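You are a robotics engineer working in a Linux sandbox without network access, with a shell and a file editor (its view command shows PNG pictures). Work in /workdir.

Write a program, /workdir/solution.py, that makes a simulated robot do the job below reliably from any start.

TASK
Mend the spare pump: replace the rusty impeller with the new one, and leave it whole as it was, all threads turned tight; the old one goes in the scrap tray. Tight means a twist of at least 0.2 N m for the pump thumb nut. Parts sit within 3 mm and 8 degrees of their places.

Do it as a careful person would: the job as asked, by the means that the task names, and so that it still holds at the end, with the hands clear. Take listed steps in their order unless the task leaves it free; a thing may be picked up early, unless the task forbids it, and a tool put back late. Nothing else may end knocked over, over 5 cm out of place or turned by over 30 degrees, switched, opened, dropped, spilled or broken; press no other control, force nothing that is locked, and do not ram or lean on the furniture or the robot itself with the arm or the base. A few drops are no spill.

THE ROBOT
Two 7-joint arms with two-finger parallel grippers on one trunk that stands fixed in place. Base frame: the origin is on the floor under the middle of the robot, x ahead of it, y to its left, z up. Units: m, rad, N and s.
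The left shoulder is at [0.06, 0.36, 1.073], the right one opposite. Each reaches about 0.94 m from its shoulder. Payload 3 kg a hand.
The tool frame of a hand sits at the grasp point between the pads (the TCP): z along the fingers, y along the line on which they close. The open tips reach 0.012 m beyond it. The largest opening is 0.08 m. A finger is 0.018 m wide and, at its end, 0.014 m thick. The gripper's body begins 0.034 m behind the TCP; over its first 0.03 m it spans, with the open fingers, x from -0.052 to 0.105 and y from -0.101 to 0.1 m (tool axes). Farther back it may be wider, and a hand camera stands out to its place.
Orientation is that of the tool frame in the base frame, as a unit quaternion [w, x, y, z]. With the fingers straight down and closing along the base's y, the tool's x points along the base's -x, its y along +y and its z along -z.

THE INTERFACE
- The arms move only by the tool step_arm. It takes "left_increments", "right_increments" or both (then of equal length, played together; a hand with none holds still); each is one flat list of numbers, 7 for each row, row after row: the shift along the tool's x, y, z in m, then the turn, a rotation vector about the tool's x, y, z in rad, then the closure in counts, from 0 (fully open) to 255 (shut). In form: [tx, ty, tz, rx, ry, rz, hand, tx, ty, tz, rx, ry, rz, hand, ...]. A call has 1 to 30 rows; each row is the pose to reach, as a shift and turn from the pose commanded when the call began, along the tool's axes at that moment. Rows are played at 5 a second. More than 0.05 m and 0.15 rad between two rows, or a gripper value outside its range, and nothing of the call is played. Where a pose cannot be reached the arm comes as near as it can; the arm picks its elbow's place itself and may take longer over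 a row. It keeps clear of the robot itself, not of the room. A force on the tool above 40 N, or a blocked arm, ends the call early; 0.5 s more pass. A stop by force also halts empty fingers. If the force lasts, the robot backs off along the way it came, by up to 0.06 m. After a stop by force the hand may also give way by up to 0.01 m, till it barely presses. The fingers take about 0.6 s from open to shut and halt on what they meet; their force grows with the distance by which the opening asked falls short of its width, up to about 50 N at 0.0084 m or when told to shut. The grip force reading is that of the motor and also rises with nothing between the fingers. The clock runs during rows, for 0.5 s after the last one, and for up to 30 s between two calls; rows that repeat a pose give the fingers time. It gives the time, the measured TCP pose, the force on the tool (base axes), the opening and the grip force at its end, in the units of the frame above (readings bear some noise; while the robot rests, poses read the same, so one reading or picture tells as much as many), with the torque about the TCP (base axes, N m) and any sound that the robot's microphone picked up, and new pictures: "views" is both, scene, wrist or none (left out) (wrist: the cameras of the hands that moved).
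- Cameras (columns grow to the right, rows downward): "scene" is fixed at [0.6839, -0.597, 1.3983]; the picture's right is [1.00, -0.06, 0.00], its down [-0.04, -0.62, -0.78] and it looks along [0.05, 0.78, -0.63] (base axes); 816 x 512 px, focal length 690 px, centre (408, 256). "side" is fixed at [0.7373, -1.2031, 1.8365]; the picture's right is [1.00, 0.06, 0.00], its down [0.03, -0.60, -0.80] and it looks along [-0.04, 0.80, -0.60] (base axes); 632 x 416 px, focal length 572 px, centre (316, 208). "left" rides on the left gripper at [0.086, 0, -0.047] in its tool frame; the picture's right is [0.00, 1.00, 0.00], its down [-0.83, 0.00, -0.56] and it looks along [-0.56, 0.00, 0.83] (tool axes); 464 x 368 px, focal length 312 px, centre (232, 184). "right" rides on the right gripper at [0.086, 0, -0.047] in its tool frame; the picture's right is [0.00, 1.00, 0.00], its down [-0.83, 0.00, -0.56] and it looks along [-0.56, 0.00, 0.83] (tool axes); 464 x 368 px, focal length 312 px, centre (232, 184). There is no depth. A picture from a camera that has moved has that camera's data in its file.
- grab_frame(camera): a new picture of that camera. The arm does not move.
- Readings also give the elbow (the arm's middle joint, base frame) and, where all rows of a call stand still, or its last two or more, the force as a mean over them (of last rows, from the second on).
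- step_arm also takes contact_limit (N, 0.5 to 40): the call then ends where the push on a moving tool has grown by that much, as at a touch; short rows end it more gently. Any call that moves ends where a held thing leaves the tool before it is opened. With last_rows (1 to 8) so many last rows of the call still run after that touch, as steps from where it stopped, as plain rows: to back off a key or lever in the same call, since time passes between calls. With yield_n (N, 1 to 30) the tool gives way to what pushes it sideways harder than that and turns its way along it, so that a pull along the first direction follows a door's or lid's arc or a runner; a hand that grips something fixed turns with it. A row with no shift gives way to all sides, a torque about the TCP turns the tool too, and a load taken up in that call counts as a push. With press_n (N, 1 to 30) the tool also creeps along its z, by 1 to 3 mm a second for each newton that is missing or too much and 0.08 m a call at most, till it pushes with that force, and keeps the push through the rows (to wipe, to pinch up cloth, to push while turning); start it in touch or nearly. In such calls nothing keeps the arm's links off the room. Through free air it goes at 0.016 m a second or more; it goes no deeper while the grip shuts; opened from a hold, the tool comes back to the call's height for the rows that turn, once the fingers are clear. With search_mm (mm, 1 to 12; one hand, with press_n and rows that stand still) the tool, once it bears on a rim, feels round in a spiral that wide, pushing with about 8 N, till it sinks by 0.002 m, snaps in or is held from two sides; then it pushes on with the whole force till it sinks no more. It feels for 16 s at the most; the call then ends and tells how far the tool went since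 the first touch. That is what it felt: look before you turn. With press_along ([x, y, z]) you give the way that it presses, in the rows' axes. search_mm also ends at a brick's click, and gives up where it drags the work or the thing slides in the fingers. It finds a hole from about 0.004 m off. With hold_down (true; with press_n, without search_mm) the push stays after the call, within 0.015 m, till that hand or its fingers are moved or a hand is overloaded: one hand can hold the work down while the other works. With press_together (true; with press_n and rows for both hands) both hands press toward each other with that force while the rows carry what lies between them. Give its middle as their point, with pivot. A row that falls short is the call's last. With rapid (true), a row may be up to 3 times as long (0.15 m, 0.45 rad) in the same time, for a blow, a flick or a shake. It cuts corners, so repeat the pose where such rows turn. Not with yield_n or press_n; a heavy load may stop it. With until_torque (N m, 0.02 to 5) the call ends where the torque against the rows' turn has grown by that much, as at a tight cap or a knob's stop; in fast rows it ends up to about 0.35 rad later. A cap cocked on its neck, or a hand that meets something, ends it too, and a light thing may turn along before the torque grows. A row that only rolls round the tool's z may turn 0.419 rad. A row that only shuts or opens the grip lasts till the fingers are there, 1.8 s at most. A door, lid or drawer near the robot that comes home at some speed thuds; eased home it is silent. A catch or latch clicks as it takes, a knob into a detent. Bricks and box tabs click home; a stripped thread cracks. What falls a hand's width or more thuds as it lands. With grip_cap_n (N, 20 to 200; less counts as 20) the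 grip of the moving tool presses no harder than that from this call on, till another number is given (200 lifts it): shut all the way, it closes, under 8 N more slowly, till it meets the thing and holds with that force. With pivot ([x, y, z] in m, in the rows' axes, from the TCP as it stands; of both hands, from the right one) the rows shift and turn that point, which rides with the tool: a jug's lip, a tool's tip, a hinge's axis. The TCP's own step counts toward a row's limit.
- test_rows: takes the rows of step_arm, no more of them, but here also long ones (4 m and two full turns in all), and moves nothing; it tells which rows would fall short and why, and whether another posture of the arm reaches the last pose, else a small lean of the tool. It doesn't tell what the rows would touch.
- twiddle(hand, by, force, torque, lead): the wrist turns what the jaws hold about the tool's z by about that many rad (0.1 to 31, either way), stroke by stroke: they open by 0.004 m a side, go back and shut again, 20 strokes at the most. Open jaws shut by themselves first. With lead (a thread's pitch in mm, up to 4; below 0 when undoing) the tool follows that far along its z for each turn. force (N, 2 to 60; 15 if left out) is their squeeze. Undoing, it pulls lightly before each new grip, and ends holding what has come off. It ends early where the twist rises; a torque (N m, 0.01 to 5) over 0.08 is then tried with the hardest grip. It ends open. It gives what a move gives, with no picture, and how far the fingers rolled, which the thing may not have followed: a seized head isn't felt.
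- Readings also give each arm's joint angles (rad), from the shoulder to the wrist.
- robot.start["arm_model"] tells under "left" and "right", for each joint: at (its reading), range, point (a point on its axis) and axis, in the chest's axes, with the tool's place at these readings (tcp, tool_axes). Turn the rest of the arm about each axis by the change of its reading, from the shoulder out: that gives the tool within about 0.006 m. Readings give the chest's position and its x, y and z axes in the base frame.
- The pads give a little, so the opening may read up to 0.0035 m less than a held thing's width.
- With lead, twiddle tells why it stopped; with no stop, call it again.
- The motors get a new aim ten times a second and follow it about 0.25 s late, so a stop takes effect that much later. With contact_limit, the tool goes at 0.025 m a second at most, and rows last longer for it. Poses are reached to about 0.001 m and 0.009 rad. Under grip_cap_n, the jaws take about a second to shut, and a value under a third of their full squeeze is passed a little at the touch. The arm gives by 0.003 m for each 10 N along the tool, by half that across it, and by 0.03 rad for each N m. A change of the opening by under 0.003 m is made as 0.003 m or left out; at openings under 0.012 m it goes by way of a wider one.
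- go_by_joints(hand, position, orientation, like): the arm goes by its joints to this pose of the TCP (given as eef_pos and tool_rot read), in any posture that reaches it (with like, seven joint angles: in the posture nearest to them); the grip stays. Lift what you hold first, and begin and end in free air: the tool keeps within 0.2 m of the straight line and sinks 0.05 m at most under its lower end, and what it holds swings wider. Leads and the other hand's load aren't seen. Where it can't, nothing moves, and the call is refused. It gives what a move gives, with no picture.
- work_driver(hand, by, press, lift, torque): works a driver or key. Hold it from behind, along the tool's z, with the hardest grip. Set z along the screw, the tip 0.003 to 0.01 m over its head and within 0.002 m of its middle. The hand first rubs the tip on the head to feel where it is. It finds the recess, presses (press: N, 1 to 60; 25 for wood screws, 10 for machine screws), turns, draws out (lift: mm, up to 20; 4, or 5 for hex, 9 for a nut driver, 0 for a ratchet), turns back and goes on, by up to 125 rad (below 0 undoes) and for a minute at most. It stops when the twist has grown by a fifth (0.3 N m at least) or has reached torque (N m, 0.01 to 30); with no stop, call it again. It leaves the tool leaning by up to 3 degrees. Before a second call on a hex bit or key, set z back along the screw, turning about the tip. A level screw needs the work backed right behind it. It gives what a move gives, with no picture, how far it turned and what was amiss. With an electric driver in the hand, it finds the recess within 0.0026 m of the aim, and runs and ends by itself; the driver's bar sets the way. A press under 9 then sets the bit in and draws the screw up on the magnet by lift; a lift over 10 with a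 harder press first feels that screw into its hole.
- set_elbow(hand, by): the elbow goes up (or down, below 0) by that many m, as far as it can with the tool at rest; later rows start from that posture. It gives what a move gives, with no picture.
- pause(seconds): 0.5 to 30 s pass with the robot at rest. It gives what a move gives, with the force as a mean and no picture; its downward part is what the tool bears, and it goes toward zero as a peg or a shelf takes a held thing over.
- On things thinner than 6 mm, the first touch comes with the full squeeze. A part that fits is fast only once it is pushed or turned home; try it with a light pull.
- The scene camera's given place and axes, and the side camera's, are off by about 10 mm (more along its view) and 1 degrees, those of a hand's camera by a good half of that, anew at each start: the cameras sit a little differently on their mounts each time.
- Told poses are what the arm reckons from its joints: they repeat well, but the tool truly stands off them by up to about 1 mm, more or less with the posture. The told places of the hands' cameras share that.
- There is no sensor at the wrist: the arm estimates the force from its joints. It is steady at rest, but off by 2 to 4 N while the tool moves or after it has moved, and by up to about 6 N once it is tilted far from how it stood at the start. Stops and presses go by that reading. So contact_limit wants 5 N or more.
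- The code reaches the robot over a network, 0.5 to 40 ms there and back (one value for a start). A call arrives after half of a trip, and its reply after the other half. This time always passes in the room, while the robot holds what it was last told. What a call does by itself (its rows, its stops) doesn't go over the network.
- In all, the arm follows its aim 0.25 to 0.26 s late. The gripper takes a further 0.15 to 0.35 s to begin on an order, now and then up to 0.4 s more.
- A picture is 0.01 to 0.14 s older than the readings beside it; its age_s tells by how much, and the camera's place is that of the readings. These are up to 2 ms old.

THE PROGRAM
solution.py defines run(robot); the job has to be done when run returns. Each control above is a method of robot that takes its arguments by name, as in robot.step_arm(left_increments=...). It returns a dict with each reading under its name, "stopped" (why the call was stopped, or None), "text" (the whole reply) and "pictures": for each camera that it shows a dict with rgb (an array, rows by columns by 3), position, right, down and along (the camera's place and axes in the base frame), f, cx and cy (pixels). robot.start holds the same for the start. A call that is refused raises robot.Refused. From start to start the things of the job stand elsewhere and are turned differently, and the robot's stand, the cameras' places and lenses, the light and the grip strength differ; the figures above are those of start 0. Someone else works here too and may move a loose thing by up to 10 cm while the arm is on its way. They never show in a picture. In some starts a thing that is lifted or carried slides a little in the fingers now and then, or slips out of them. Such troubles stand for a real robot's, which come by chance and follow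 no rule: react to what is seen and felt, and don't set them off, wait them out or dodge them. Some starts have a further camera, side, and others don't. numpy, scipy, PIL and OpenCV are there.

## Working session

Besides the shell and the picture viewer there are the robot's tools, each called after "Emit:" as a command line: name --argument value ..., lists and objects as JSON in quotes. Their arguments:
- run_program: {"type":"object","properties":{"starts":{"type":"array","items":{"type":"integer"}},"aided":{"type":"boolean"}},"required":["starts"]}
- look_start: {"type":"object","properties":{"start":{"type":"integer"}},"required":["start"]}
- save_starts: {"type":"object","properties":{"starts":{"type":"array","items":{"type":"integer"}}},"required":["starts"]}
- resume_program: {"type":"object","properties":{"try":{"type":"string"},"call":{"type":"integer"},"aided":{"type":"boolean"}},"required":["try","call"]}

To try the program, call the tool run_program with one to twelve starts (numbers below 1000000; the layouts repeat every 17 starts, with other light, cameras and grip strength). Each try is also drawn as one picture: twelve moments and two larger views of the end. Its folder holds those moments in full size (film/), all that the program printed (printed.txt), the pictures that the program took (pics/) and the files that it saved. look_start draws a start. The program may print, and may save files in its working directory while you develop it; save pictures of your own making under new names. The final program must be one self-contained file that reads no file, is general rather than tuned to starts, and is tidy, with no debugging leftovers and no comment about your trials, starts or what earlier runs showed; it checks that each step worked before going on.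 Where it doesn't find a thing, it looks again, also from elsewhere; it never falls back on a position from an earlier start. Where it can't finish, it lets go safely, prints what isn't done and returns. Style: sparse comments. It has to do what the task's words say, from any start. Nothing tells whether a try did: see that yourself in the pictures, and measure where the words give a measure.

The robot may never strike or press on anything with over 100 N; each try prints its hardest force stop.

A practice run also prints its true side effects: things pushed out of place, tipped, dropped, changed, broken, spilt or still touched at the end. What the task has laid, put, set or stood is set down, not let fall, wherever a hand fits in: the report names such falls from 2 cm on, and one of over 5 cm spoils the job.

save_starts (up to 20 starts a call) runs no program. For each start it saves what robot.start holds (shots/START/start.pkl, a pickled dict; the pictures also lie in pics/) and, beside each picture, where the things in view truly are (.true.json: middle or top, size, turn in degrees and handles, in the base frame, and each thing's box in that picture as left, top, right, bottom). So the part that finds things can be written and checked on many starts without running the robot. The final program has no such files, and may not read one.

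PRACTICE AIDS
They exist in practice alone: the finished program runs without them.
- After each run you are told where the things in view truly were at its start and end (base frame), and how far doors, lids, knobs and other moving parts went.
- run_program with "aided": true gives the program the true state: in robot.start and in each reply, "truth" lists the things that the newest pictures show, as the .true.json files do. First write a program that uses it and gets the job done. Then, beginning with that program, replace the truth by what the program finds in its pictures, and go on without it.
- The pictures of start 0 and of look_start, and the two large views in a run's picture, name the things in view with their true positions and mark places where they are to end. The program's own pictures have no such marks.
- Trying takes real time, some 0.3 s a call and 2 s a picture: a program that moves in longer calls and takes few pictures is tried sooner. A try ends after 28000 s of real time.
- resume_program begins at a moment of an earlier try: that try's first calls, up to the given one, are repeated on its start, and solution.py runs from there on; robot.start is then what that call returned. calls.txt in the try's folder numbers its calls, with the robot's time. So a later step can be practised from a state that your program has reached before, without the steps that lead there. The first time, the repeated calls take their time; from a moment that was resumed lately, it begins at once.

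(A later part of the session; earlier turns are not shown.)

View /workdir/tmp/sc0.png

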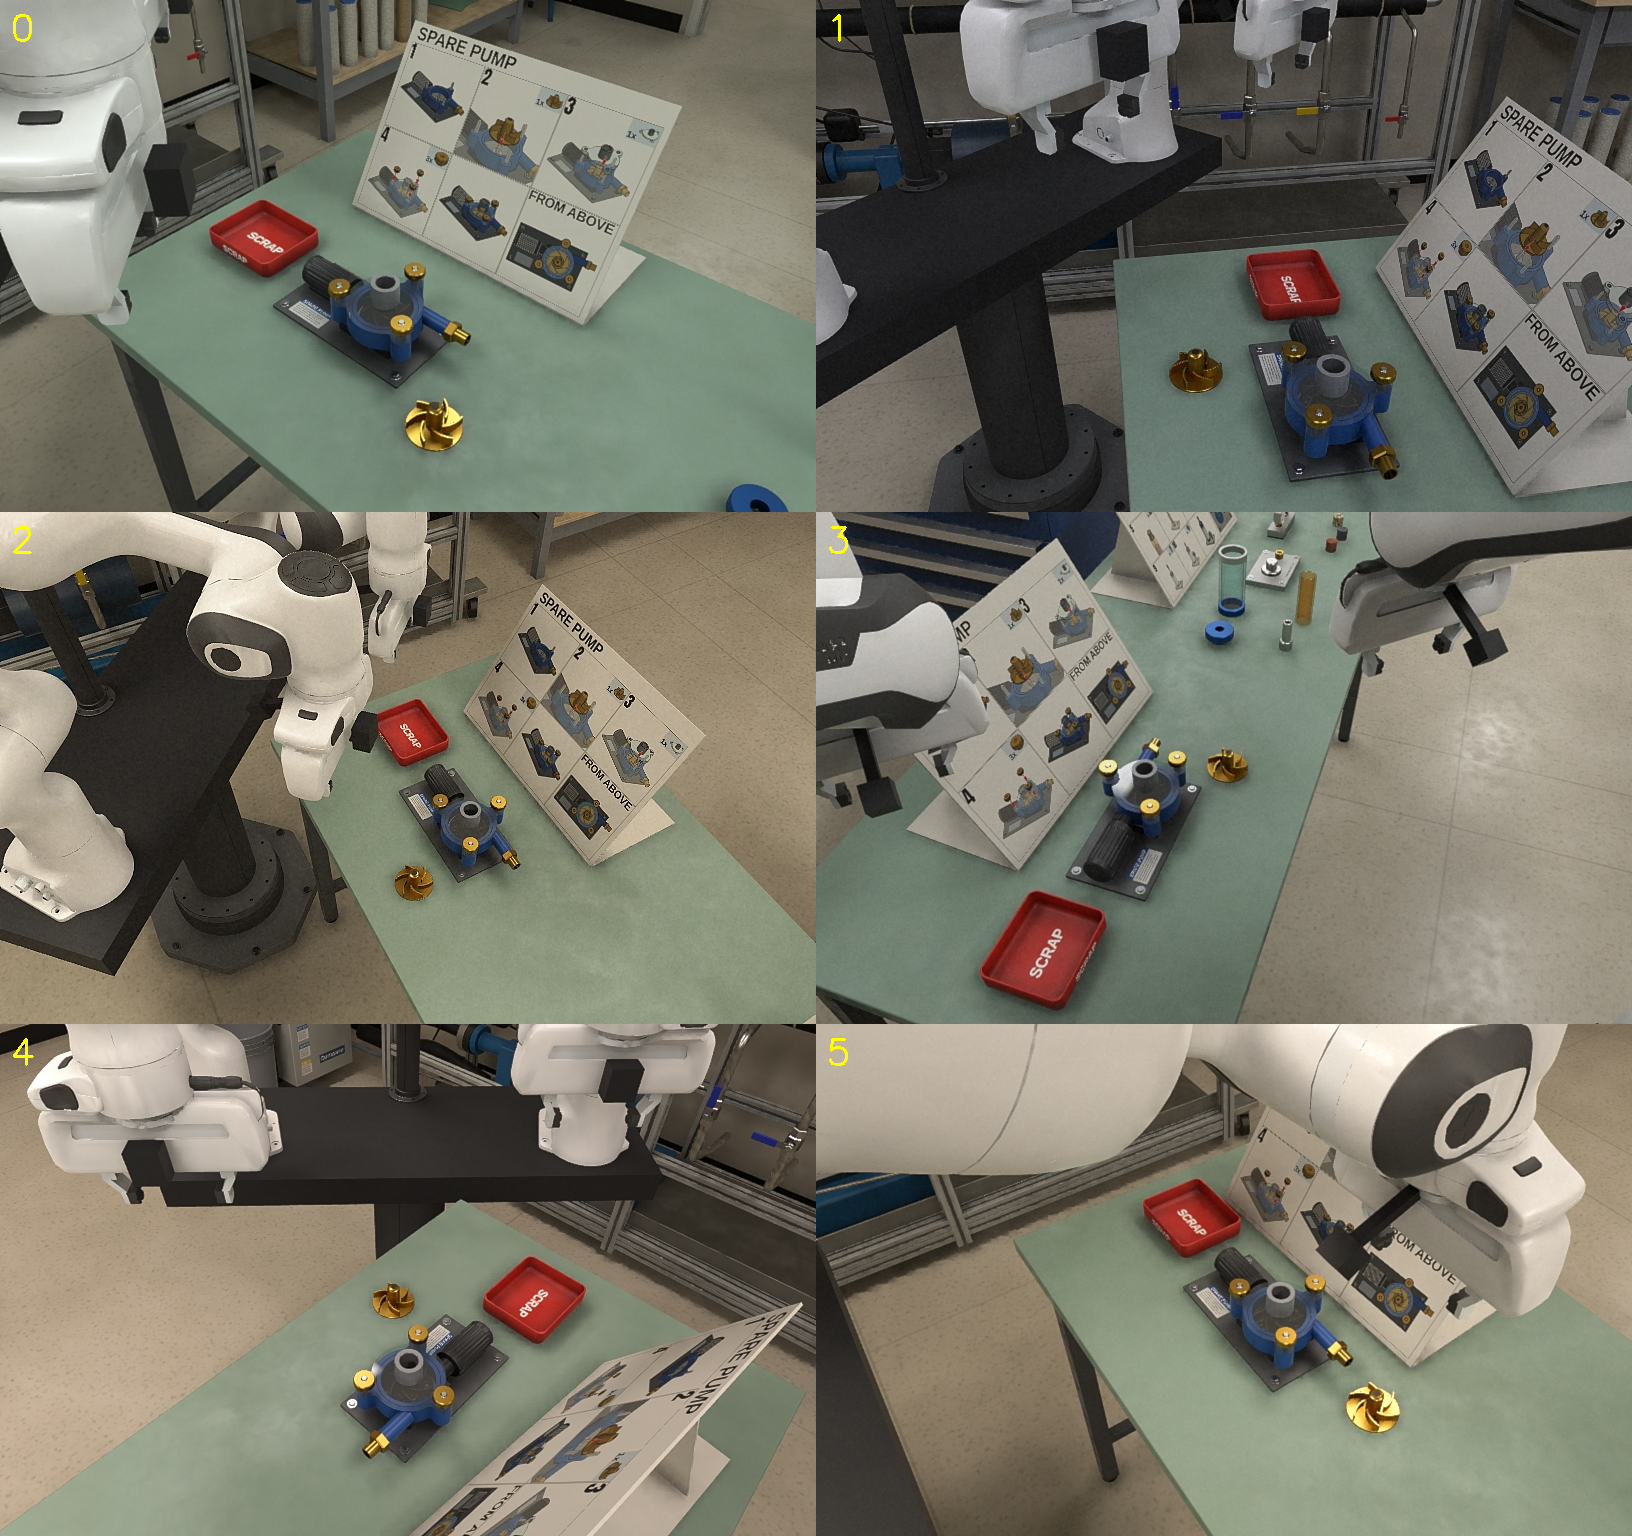

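View /workdir/tmp/sc1.png

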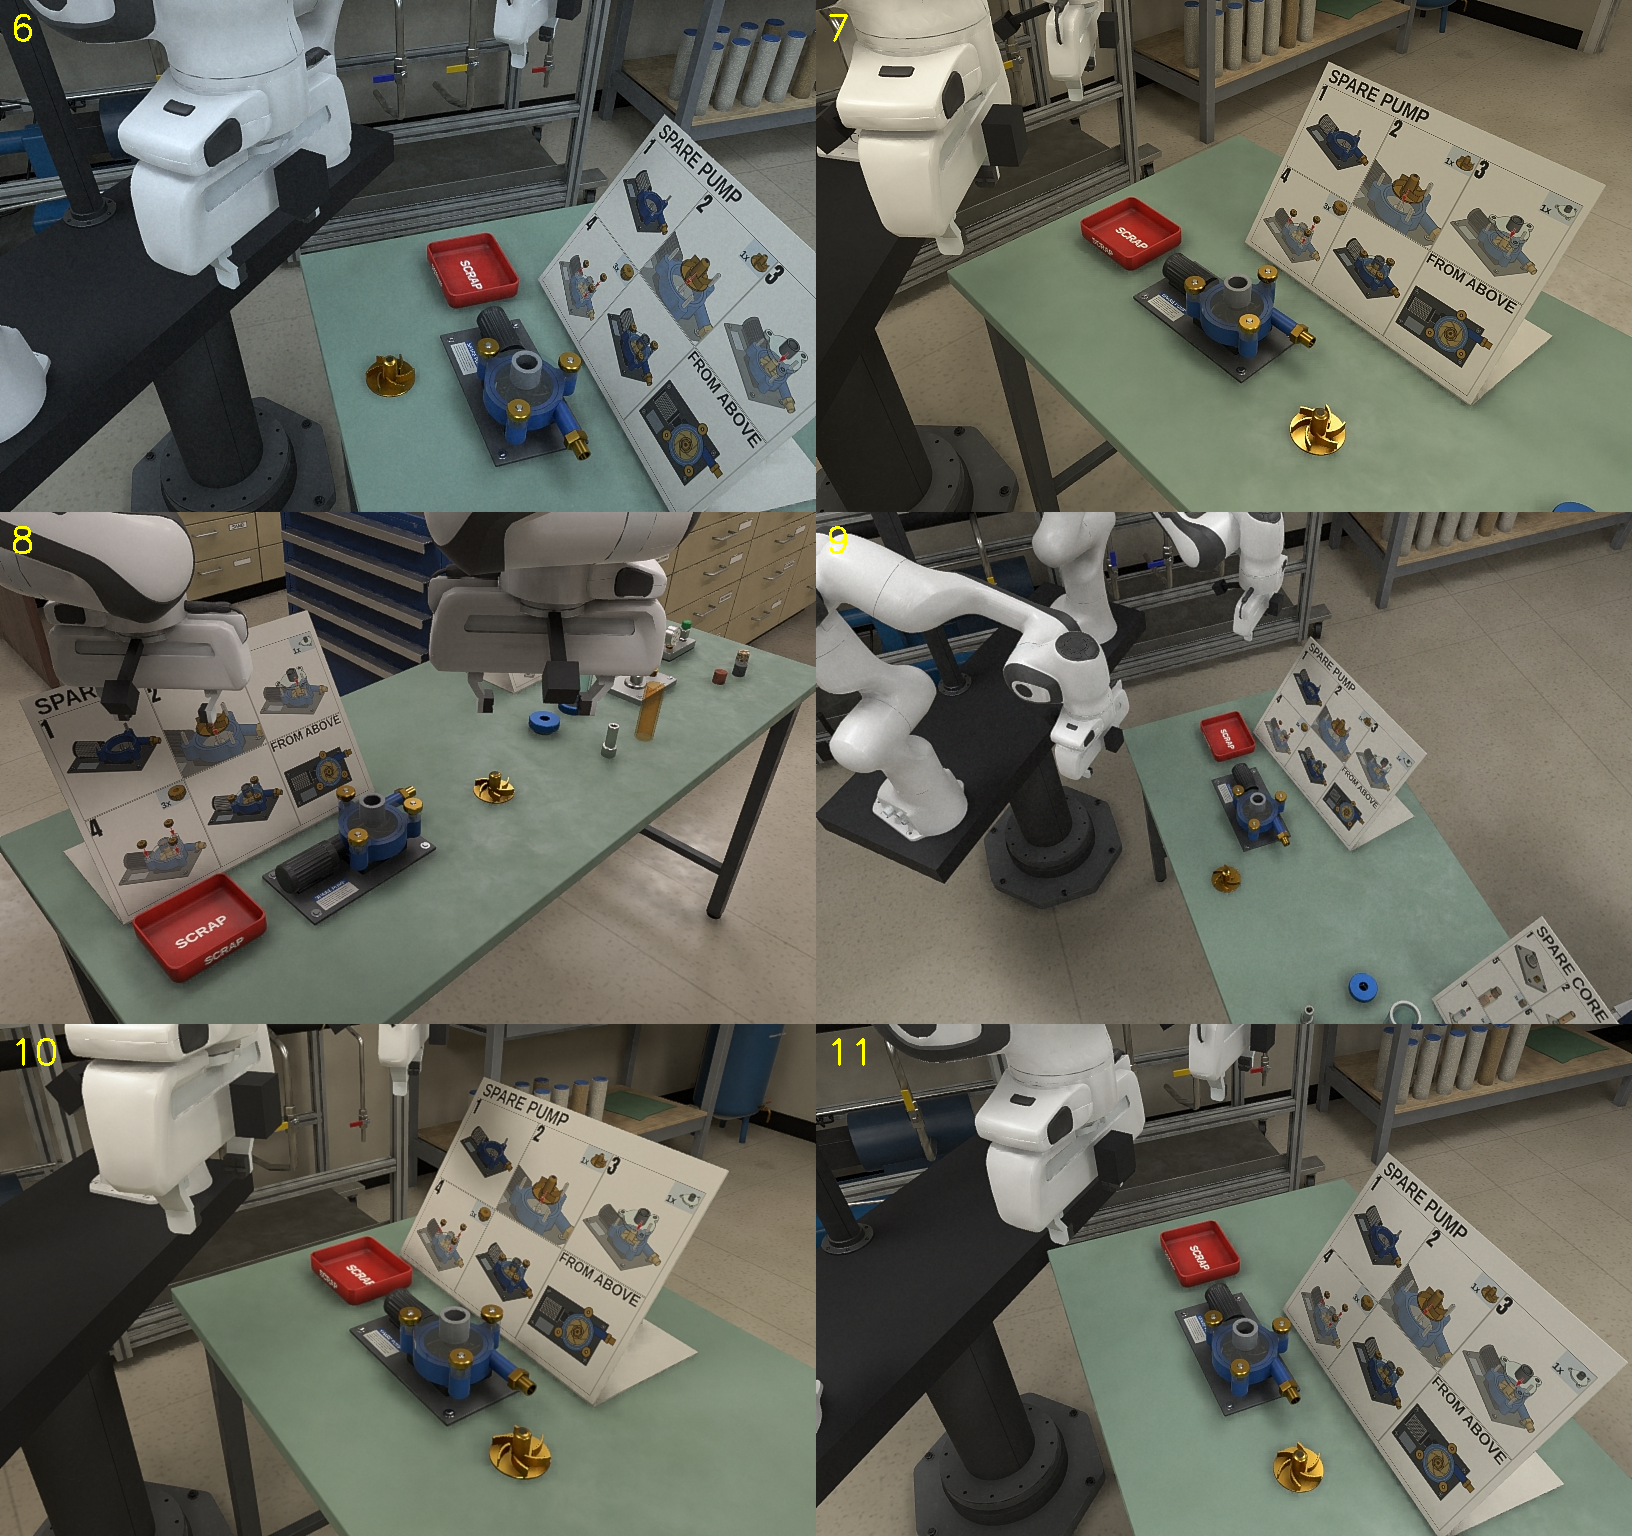

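View /workdir/tmp/sc2.png

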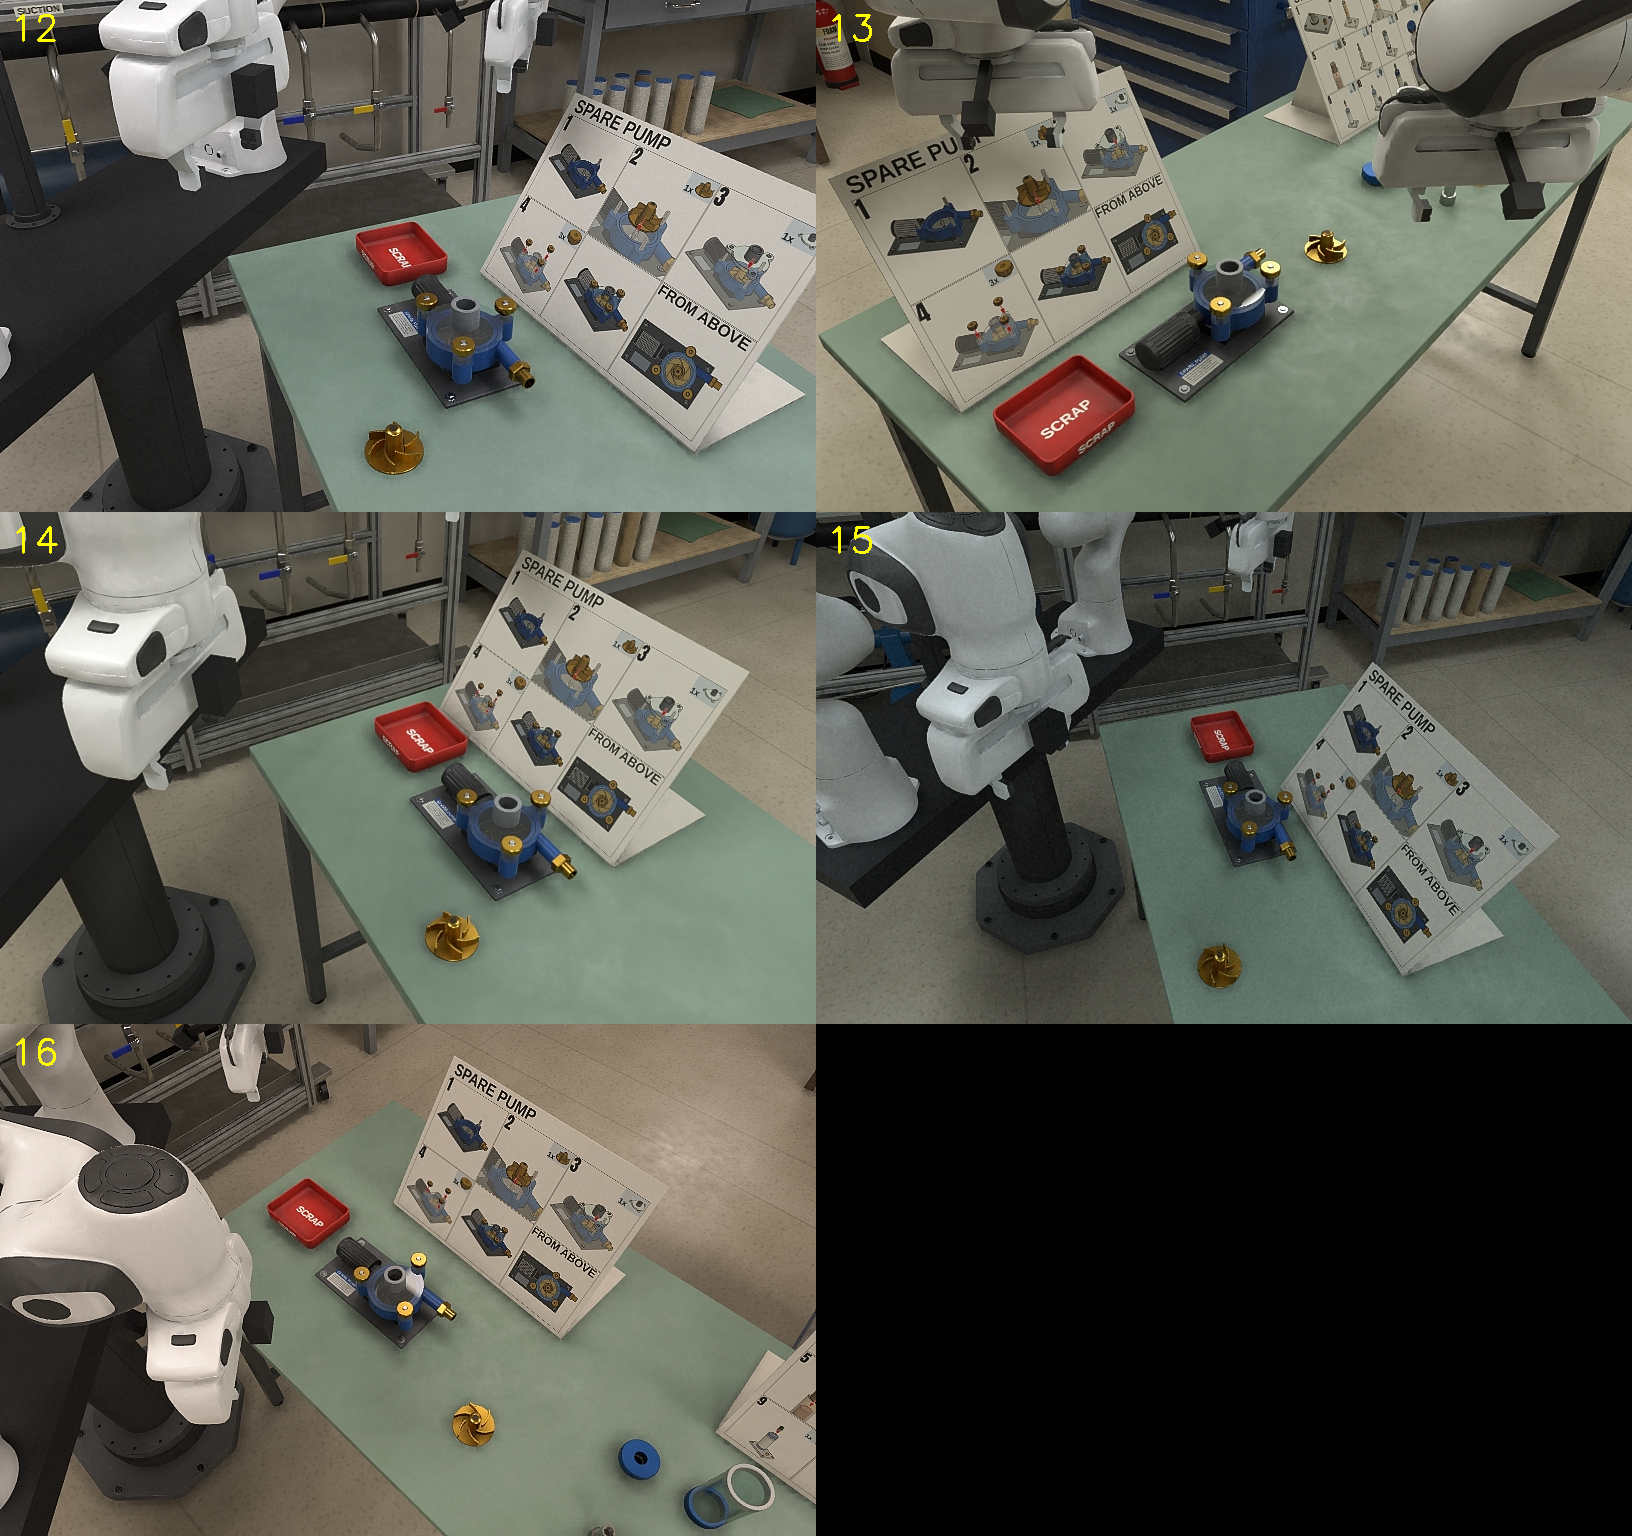

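```bash
cd /workdir; python3 -c "
import json,glob
for i in range(17):
    th={}
    for f in glob.glob(f'shots/{i}/pics/*.true.json'):
        for t in json.load(open(f))['things']:
            k=(t['name'],tuple(t.get('centre',t.get('top'))))
            th.setdefault(k,[t,[]])[1].append(f.split('_')[-1].split('.')[0][:2])
    print('---',i)
    for k in sorted(th):
        t,c=th[k]
        if k[0]!='scrap': print('  ',k[0],k[1],t['size'],t['yaw'],t.get('foot_top_z'),sorted(c))
"
```

```text
--- 0
   clear pump cover (0.74, 0.047, 0.812) [0.124, 0.118, 0.04] -45.0 [0.792, 0.832] ['le', 'ri', 'sc', 'si']
   new impeller (0.777, -0.11, 0.758) [0.066, 0.066, 0.036] -174.0 [0.74, 0.776] ['le', 'ri', 'sc', 'si']
   pump thumb nut (0.676, 0.054, 0.809) [0.027, 0.027, 0.015] -45.0 [0.802, 0.817] ['le', 'ri', 'sc', 'si']
   pump thumb nut (0.747, -0.017, 0.809) [0.027, 0.027, 0.015] -45.0 [0.802, 0.817] ['le', 'ri', 'sc', 'si']
   pump thumb nut (0.773, 0.08, 0.809) [0.027, 0.027, 0.015] -45.0 [0.802, 0.817] ['le', 'ri', 'sc', 'si']
   rusty impeller (0.732, 0.039, 0.791) [0.066, 0.066, 0.036] -45.0 [0.773, 0.809] ['le', 'ri', 'sc', 'si']
   scrap tray (0.566, 0.24, 0.755) [0.13, 0.11, 0.03] -45.0 [0.74, 0.77] ['le', 'ri', 'sc', 'si']
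--- 1
   clear pump cover (0.74, -0.095, 0.812) [0.124, 0.118, 0.04] -45.0 [0.792, 0.832] ['le', 'ri', 'sc', 'si']
   leaflet (0.855, 0.139, 0.873) [0.42, 0.193, 0.265] -46.0 [0.74, 1.005] ['le', 'ri', 'sc', 'si']
   new impeller (0.56, -0.119, 0.758) [0.066, 0.066, 0.036] -129.0 [0.74, 0.776] ['le', 'ri', 'sc', 'si']
   pump thumb nut (0.676, -0.088, 0.809) [0.027, 0.027, 0.015] -45.0 [0.802, 0.817] ['le', 'ri', 'sc', 'si']
   pump thumb nut (0.747, -0.159, 0.809) [0.027, 0.027, 0.015] -45.0 [0.802, 0.817] ['le', 'ri', 'sc', 'si']
   pump thumb nut (0.773, -0.062, 0.809) [0.027, 0.027, 0.015] -45.0 [0.802, 0.817] ['le', 'ri', 'sc', 'si']
   rusty impeller (0.732, -0.103, 0.791) [0.066, 0.066, 0.036] -45.0 [0.773, 0.809] ['le', 'ri', 'sc', 'si']
   scrap tray (0.566, 0.099, 0.755) [0.13, 0.11, 0.03] -45.0 [0.74, 0.77] ['le', 'ri', 'sc', 'si']
--- 2
   clear pump cover (0.669, -0.095, 0.812) [0.124, 0.118, 0.04] -45.0 [0.792, 0.832] ['le', 'ri', 'sc', 'si']
   leaflet (0.796, 0.118, 0.873) [0.42, 0.193, 0.265] -44.0 [0.74, 1.005] ['le', 'ri', 'sc', 'si']
   new impeller (0.596, -0.216, 0.758) [0.066, 0.066, 0.036] -163.0 [0.74, 0.776] ['le', 'ri', 'sc', 'si']
   pump thumb nut (0.605, -0.088, 0.809) [0.027, 0.027, 0.015] -45.0 [0.802, 0.817] ['le', 'ri', 'sc', 'si']
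   pump thumb nut (0.676, -0.159, 0.809) [0.027, 0.027, 0.015] -45.0 [0.802, 0.817] ['le', 'ri', 'sc', 'si']
   pump thumb nut (0.702, -0.062, 0.809) [0.027, 0.027, 0.015] -45.0 [0.802, 0.817] ['le', 'ri', 'sc', 'si']
   rusty impeller (0.661, -0.103, 0.791) [0.066, 0.066, 0.036] -45.0 [0.773, 0.809] ['le', 'ri', 'sc', 'si']
   scrap tray (0.495, 0.099, 0.755) [0.13, 0.11, 0.03] -45.0 [0.74, 0.77] ['le', 'ri', 'sc', 'si']
--- 3
   clear pump cover (0.704, -0.13, 0.812) [0.124, 0.118, 0.04] -45.0 [0.792, 0.832] ['le', 'ri', 'sc', 'si']
   leaflet (0.881, -0.027, 0.873) [0.42, 0.193, 0.265] -48.0 [0.74, 1.005] ['le', 'ri', 'sc', 'si']
   new impeller (0.726, -0.285, 0.758) [0.066, 0.066, 0.036] 115.0 [0.74, 0.776] ['le', 'ri', 'sc', 'si']
   pump thumb nut (0.64, -0.123, 0.809) [0.027, 0.027, 0.015] -45.0 [0.802, 0.817] ['le', 'ri', 'sc', 'si']
   pump thumb nut (0.712, -0.194, 0.809) [0.027, 0.027, 0.015] -45.0 [0.802, 0.817] ['le', 'ri', 'sc', 'si']
   pump thumb nut (0.738, -0.097, 0.809) [0.027, 0.027, 0.015] -45.0 [0.802, 0.817] ['le', 'ri', 'sc', 'si']
   rusty impeller (0.697, -0.138, 0.791) [0.066, 0.066, 0.036] -45.0 [0.773, 0.809] ['le', 'ri', 'sc', 'si']
   scrap tray (0.53, 0.064, 0.755) [0.13, 0.11, 0.03] -45.0 [0.74, 0.77] ['le', 'ri', 'sc', 'si']
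--- 4
   clear pump cover (0.669, -0.024, 0.812) [0.124, 0.118, 0.04] -45.0 [0.792, 0.832] ['le', 'ri', 'sc', 'si']
   leaflet (0.818, 0.146, 0.873) [0.42, 0.193, 0.265] -51.0 [0.74, 1.005] ['le', 'ri', 'sc', 'si']
   new impeller (0.484, -0.047, 0.758) [0.066, 0.066, 0.036] 18.0 [0.74, 0.776] ['le', 'ri', 'sc', 'si']
   pump thumb nut (0.605, -0.017, 0.809) [0.027, 0.027, 0.015] -45.0 [0.802, 0.817] ['le', 'ri', 'sc', 'si']
   pump thumb nut (0.676, -0.088, 0.809) [0.027, 0.027, 0.015] -45.0 [0.802, 0.817] ['le', 'ri', 'sc', 'si']
   pump thumb nut (0.702, 0.009, 0.809) [0.027, 0.027, 0.015] -45.0 [0.802, 0.817] ['le', 'ri', 'sc', 'si']
   rusty impeller (0.661, -0.032, 0.791) [0.066, 0.066, 0.036] -45.0 [0.773, 0.809] ['le', 'ri', 'sc', 'si']
   scrap tray (0.495, 0.17, 0.755) [0.13, 0.11, 0.03] -45.0 [0.74, 0.77] ['le', 'ri', 'sc', 'si']
--- 5
   blue end cap (0.69, -0.545, 0.752) [0.056, 0.056, 0.024] -90.0 [0.74, 0.764] ['le', 'ri', 'sc', 'si']
   clear pressure barrel (0.7, -0.65, 0.806) [0.056, 0.055, 0.132] -90.0 [0.74, 0.872] ['le', 'ri', 'sc', 'si']
   clear pump cover (0.656, -0.09, 0.812) [0.124, 0.118, 0.04] -90.0 [0.792, 0.832] ['le', 'ri', 'sc', 'si']
   leaflet (0.846, -0.018, 0.873) [0.42, 0.193, 0.265] -88.0 [0.74, 1.005] ['le', 'ri', 'sc', 'si']
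   new impeller (0.674, -0.25, 0.758) [0.066, 0.066, 0.036] 63.0 [0.74, 0.776] ['le', 'ri', 'sc', 'si']
   pump thumb nut (0.616, -0.14, 0.809) [0.027, 0.027, 0.015] -90.0 [0.802, 0.817] ['le', 'ri', 'sc', 'si']
   pump thumb nut (0.616, -0.04, 0.809) [0.027, 0.027, 0.015] -90.0 [0.802, 0.817] ['le', 'ri', 'sc', 'si']
   pump thumb nut (0.703, -0.09, 0.809) [0.027, 0.027, 0.015] -90.0 [0.802, 0.817] ['le', 'ri', 'sc', 'si']
   rusty impeller (0.645, -0.09, 0.791) [0.066, 0.066, 0.036] -90.0 [0.773, 0.809] ['le', 'ri', 'sc', 'si']
   scrap tray (0.67, 0.17, 0.755) [0.13, 0.11, 0.03] -90.0 [0.74, 0.77] ['le', 'ri', 'sc', 'si']
   steel top platen (0.56, -0.56, 0.77) [0.025, 0.025, 0.06] -90.0 [0.74, 0.8] ['le', 'ri', 'sc', 'si']
--- 6
   clear pump cover (0.669, -0.024, 0.812) [0.124, 0.118, 0.04] -45.0 [0.792, 0.832] ['le', 'ri', 'sc', 'si']
   leaflet (0.802, 0.12, 0.873) [0.42, 0.193, 0.265] -47.0 [0.74, 1.005] ['le', 'ri', 'sc', 'si']
   new impeller (0.49, -0.065, 0.758) [0.066, 0.066, 0.036] -80.0 [0.74, 0.776] ['le', 'ri', 'sc', 'si']
   pump thumb nut (0.605, -0.017, 0.809) [0.027, 0.027, 0.015] -45.0 [0.802, 0.817] ['le', 'ri', 'sc', 'si']
   pump thumb nut (0.676, -0.088, 0.809) [0.027, 0.027, 0.015] -45.0 [0.802, 0.817] ['le', 'ri', 'sc', 'si']
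   pump thumb nut (0.702, 0.009, 0.809) [0.027, 0.027, 0.015] -45.0 [0.802, 0.817] ['le', 'ri', 'sc', 'si']
   rusty impeller (0.661, -0.032, 0.791) [0.066, 0.066, 0.036] -45.0 [0.773, 0.809] ['le', 'ri', 'sc', 'si']
   scrap tray (0.495, 0.17, 0.755) [0.13, 0.11, 0.03] -45.0 [0.74, 0.77] ['le', 'ri', 'sc', 'si']
--- 7
   clear pump cover (0.704, -0.13, 0.812) [0.124, 0.118, 0.04] -45.0 [0.792, 0.832] ['le', 'ri', 'sc', 'si']
   new impeller (0.794, -0.301, 0.758) [0.066, 0.066, 0.036] 132.0 [0.74, 0.776] ['le', 'ri', 'sc', 'si']
   pump thumb nut (0.64, -0.123, 0.809) [0.027, 0.027, 0.015] -45.0 [0.802, 0.817] ['le', 'ri', 'sc', 'si']
   pump thumb nut (0.712, -0.194, 0.809) [0.027, 0.027, 0.015] -45.0 [0.802, 0.817] ['le', 'ri', 'sc', 'si']
   pump thumb nut (0.738, -0.097, 0.809) [0.027, 0.027, 0.015] -45.0 [0.802, 0.817] ['le', 'ri', 'sc', 'si']
   rusty impeller (0.697, -0.138, 0.791) [0.066, 0.066, 0.036] -45.0 [0.773, 0.809] ['le', 'ri', 'sc', 'si']
   scrap tray (0.53, 0.064, 0.755) [0.13, 0.11, 0.03] -45.0 [0.74, 0.77] ['le', 'ri', 'sc', 'si']
--- 8
   clear pump cover (0.704, -0.06, 0.812) [0.124, 0.118, 0.04] -45.0 [0.792, 0.832] ['le', 'ri', 'sc', 'si']
   leaflet (0.754, 0.156, 0.873) [0.42, 0.193, 0.265] -45.0 [0.74, 1.005] ['le', 'ri', 'sc', 'si']
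   new impeller (0.85, -0.252, 0.758) [0.066, 0.066, 0.036] -105.0 [0.74, 0.776] ['le', 'ri', 'sc', 'si']
   pump thumb nut (0.64, -0.052, 0.809) [0.027, 0.027, 0.015] -45.0 [0.802, 0.817] ['le', 'ri', 'sc', 'si']
   pump thumb nut (0.711, -0.123, 0.809) [0.027, 0.027, 0.015] -45.0 [0.802, 0.817] ['le', 'ri', 'sc', 'si']
   pump thumb nut (0.738, -0.026, 0.809) [0.027, 0.027, 0.015] -45.0 [0.802, 0.817] ['le', 'ri', 'sc', 'si']
   rusty impeller (0.696, -0.067, 0.791) [0.066, 0.066, 0.036] -45.0 [0.773, 0.809] ['le', 'ri', 'sc', 'si']
   scrap tray (0.53, 0.134, 0.755) [0.13, 0.11, 0.03] -45.0 [0.74, 0.77] ['le', 'ri', 'sc', 'si']
--- 9
   clear pump cover (0.775, -0.06, 0.812) [0.124, 0.118, 0.04] -45.0 [0.792, 0.832] ['le', 'ri', 'sc', 'si']
   leaflet (0.879, 0.143, 0.873) [0.42, 0.193, 0.265] -35.0 [0.74, 1.005] ['le', 'ri', 'sc', 'si']
   new impeller (0.767, -0.24, 0.758) [0.066, 0.066, 0.036] -114.0 [0.74, 0.776] ['le', 'ri', 'sc', 'si']
   pump thumb nut (0.711, -0.052, 0.809) [0.027, 0.027, 0.015] -45.0 [0.802, 0.817] ['le', 'ri', 'sc', 'si']
   pump thumb nut (0.782, -0.123, 0.809) [0.027, 0.027, 0.015] -45.0 [0.802, 0.817] ['le', 'ri', 'sc', 'si']
   pump thumb nut (0.808, -0.026, 0.809) [0.027, 0.027, 0.015] -45.0 [0.802, 0.817] ['le', 'ri', 'sc', 'si']
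   rusty impeller (0.767, -0.067, 0.791) [0.066, 0.066, 0.036] -45.0 [0.773, 0.809] ['le', 'ri', 'sc', 'si']
   scrap tray (0.601, 0.134, 0.755) [0.13, 0.11, 0.03] -45.0 [0.74, 0.77] ['le', 'ri', 'sc', 'si']
--- 10
   clear pump cover (0.669, -0.095, 0.812) [0.124, 0.118, 0.04] -45.0 [0.792, 0.832] ['le', 'ri', 'sc', 'si']
   leaflet (0.753, 0.09, 0.873) [0.42, 0.193, 0.265] -46.0 [0.74, 1.005] ['le', 'ri', 'sc', 'si']
   new impeller (0.752, -0.222, 0.758) [0.066, 0.066, 0.036] 109.0 [0.74, 0.776] ['le', 'ri', 'sc', 'si']
   pump thumb nut (0.605, -0.088, 0.809) [0.027, 0.027, 0.015] -45.0 [0.802, 0.817] ['le', 'ri', 'sc', 'si']
   pump thumb nut (0.676, -0.159, 0.809) [0.027, 0.027, 0.015] -45.0 [0.802, 0.817] ['le', 'ri', 'sc', 'si']
   pump thumb nut (0.702, -0.062, 0.809) [0.027, 0.027, 0.015] -45.0 [0.802, 0.817] ['le', 'ri', 'sc', 'si']
   rusty impeller (0.661, -0.103, 0.791) [0.066, 0.066, 0.036] -45.0 [0.773, 0.809] ['le', 'ri', 'sc', 'si']
   scrap tray (0.495, 0.099, 0.755) [0.13, 0.11, 0.03] -45.0 [0.74, 0.77] ['le', 'ri', 'sc', 'si']
--- 11
   clear pump cover (0.634, 0.011, 0.812) [0.124, 0.118, 0.04] -45.0 [0.792, 0.832] ['le', 'ri', 'sc', 'si']
   new impeller (0.754, -0.126, 0.758) [0.066, 0.066, 0.036] -125.0 [0.74, 0.776] ['le', 'ri', 'sc', 'si']
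   pump thumb nut (0.57, 0.018, 0.809) [0.027, 0.027, 0.015] -45.0 [0.802, 0.817] ['le', 'ri', 'sc', 'si']
   pump thumb nut (0.641, -0.053, 0.809) [0.027, 0.027, 0.015] -45.0 [0.802, 0.817] ['le', 'ri', 'sc', 'si']
   pump thumb nut (0.667, 0.044, 0.809) [0.027, 0.027, 0.015] -45.0 [0.802, 0.817] ['le', 'ri', 'sc', 'si']
   rusty impeller (0.626, 0.003, 0.791) [0.066, 0.066, 0.036] -45.0 [0.773, 0.809] ['le', 'ri', 'sc', 'si']
   scrap tray (0.46, 0.205, 0.755) [0.13, 0.11, 0.03] -45.0 [0.74, 0.77] ['le', 'ri', 'sc', 'si']
--- 12
   clear pump cover (0.669, -0.095, 0.812) [0.124, 0.118, 0.04] -45.0 [0.792, 0.832] ['le', 'ri', 'sc', 'si']
   leaflet (0.847, 0.045, 0.873) [0.42, 0.193, 0.265] -40.0 [0.74, 1.005] ['le', 'ri', 'sc', 'si']
   new impeller (0.635, -0.277, 0.758) [0.066, 0.066, 0.036] -123.0 [0.74, 0.776] ['le', 'ri', 'sc', 'si']
   pump thumb nut (0.605, -0.088, 0.809) [0.027, 0.027, 0.015] -45.0 [0.802, 0.817] ['le', 'ri', 'sc', 'si']
   pump thumb nut (0.676, -0.159, 0.809) [0.027, 0.027, 0.015] -45.0 [0.802, 0.817] ['le', 'ri', 'sc', 'si']
   pump thumb nut (0.702, -0.062, 0.809) [0.027, 0.027, 0.015] -45.0 [0.802, 0.817] ['le', 'ri', 'sc', 'si']
   rusty impeller (0.661, -0.103, 0.791) [0.066, 0.066, 0.036] -45.0 [0.773, 0.809] ['le', 'ri', 'sc', 'si']
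   scrap tray (0.495, 0.099, 0.755) [0.13, 0.11, 0.03] -45.0 [0.74, 0.77] ['le', 'ri', 'sc', 'si']
--- 13
   clear pump cover (0.669, -0.024, 0.812) [0.124, 0.118, 0.04] -45.0 [0.792, 0.832] ['le', 'ri', 'sc', 'si']
   leaflet (0.729, 0.217, 0.873) [0.42, 0.193, 0.265] -45.0 [0.74, 1.005] ['le', 'ri', 'sc', 'si']
   new impeller (0.809, -0.192, 0.758) [0.066, 0.066, 0.036] -71.0 [0.74, 0.776] ['le', 'ri', 'sc', 'si']
   pump thumb nut (0.605, -0.017, 0.809) [0.027, 0.027, 0.015] -45.0 [0.802, 0.817] ['le', 'ri', 'sc', 'si']
   pump thumb nut (0.676, -0.088, 0.809) [0.027, 0.027, 0.015] -45.0 [0.802, 0.817] ['le', 'ri', 'sc', 'si']
   pump thumb nut (0.702, 0.009, 0.809) [0.027, 0.027, 0.015] -45.0 [0.802, 0.817] ['le', 'ri', 'sc', 'si']
   rusty impeller (0.661, -0.032, 0.791) [0.066, 0.066, 0.036] -45.0 [0.773, 0.809] ['le', 'ri', 'sc', 'si']
   scrap tray (0.495, 0.17, 0.755) [0.13, 0.11, 0.03] -45.0 [0.74, 0.77] ['le', 'ri', 'sc', 'si']
--- 14
   clear pump cover (0.775, -0.06, 0.812) [0.124, 0.118, 0.04] -45.0 [0.792, 0.832] ['le', 'ri', 'sc', 'si']
   leaflet (0.83, 0.154, 0.873) [0.42, 0.193, 0.265] -43.0 [0.74, 1.005] ['le', 'ri', 'sc', 'si']
   new impeller (0.732, -0.228, 0.758) [0.066, 0.066, 0.036] 7.0 [0.74, 0.776] ['le', 'ri', 'sc', 'si']
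   pump thumb nut (0.711, -0.052, 0.809) [0.027, 0.027, 0.015] -45.0 [0.802, 0.817] ['le', 'ri', 'sc', 'si']
   pump thumb nut (0.782, -0.123, 0.809) [0.027, 0.027, 0.015] -45.0 [0.802, 0.817] ['le', 'ri', 'sc', 'si']
   pump thumb nut (0.808, -0.026, 0.809) [0.027, 0.027, 0.015] -45.0 [0.802, 0.817] ['le', 'ri', 'sc', 'si']
   rusty impeller (0.767, -0.067, 0.791) [0.066, 0.066, 0.036] -45.0 [0.773, 0.809] ['le', 'ri', 'sc', 'si']
   scrap tray (0.601, 0.134, 0.755) [0.13, 0.11, 0.03] -45.0 [0.74, 0.77] ['le', 'ri', 'sc', 'si']
--- 15
   clear pump cover (0.704, -0.059, 0.812) [0.124, 0.118, 0.04] -45.0 [0.792, 0.832] ['le', 'ri', 'sc', 'si']
   new impeller (0.763, -0.331, 0.758) [0.066, 0.066, 0.036] 110.0 [0.74, 0.776] ['le', 'ri', 'sc', 'si']
   pump thumb nut (0.64, -0.052, 0.809) [0.027, 0.027, 0.015] -45.0 [0.802, 0.817] ['le', 'ri', 'sc', 'si']
   pump thumb nut (0.712, -0.123, 0.809) [0.027, 0.027, 0.015] -45.0 [0.802, 0.817] ['le', 'ri', 'sc', 'si']
   pump thumb nut (0.738, -0.026, 0.809) [0.027, 0.027, 0.015] -45.0 [0.802, 0.817] ['le', 'ri', 'sc', 'si']
   rusty impeller (0.697, -0.067, 0.791) [0.066, 0.066, 0.036] -45.0 [0.773, 0.809] ['le', 'ri', 'sc', 'si']
   scrap tray (0.53, 0.134, 0.755) [0.13, 0.11, 0.03] -45.0 [0.74, 0.77] ['le', 'ri', 'sc', 'si']
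--- 16
   clear pump cover (0.704, -0.06, 0.812) [0.124, 0.118, 0.04] -45.0 [0.792, 0.832] ['le', 'ri', 'sc', 'si']
   new impeller (0.813, -0.293, 0.758) [0.066, 0.066, 0.036] -20.0 [0.74, 0.776] ['le', 'ri', 'sc', 'si']
   pump thumb nut (0.64, -0.052, 0.809) [0.027, 0.027, 0.015] -45.0 [0.802, 0.817] ['le', 'ri', 'sc', 'si']
   pump thumb nut (0.711, -0.123, 0.809) [0.027, 0.027, 0.015] -45.0 [0.802, 0.817] ['le', 'ri', 'sc', 'si']
   pump thumb nut (0.738, -0.026, 0.809) [0.027, 0.027, 0.015] -45.0 [0.802, 0.817] ['le', 'ri', 'sc', 'si']
   rusty impeller (0.696, -0.067, 0.791) [0.066, 0.066, 0.036] -45.0 [0.773, 0.809] ['le', 'ri', 'sc', 'si']
   scrap tray (0.53, 0.134, 0.755) [0.13, 0.11, 0.03] -45.0 [0.74, 0.77] ['le', 'ri', 'sc', 'si']
```

```bash
cd /workdir; python3 -c "
import pickle,cv2,numpy as np
def im(i,c): return pickle.load(open(f'shots/{i}/start.pkl','rb'))['pictures'][c]['rgb'][:,:,::-1].copy()
a=im(12,'scene')[80:460,470:816]
b=im(6,'scene')[290:480,350:610]
a=cv2.resize(a,None,fx=3,fy=3,interpolation=cv2.INTER_CUBIC)
b=cv2.resize(b,None,fx=5,fy=5,interpolation=cv2.INTER_CUBIC)
cv2.imwrite('tmp/a.png',a);cv2.imwrite('tmp/b.png',b)
"
```

```text
(no output)
```

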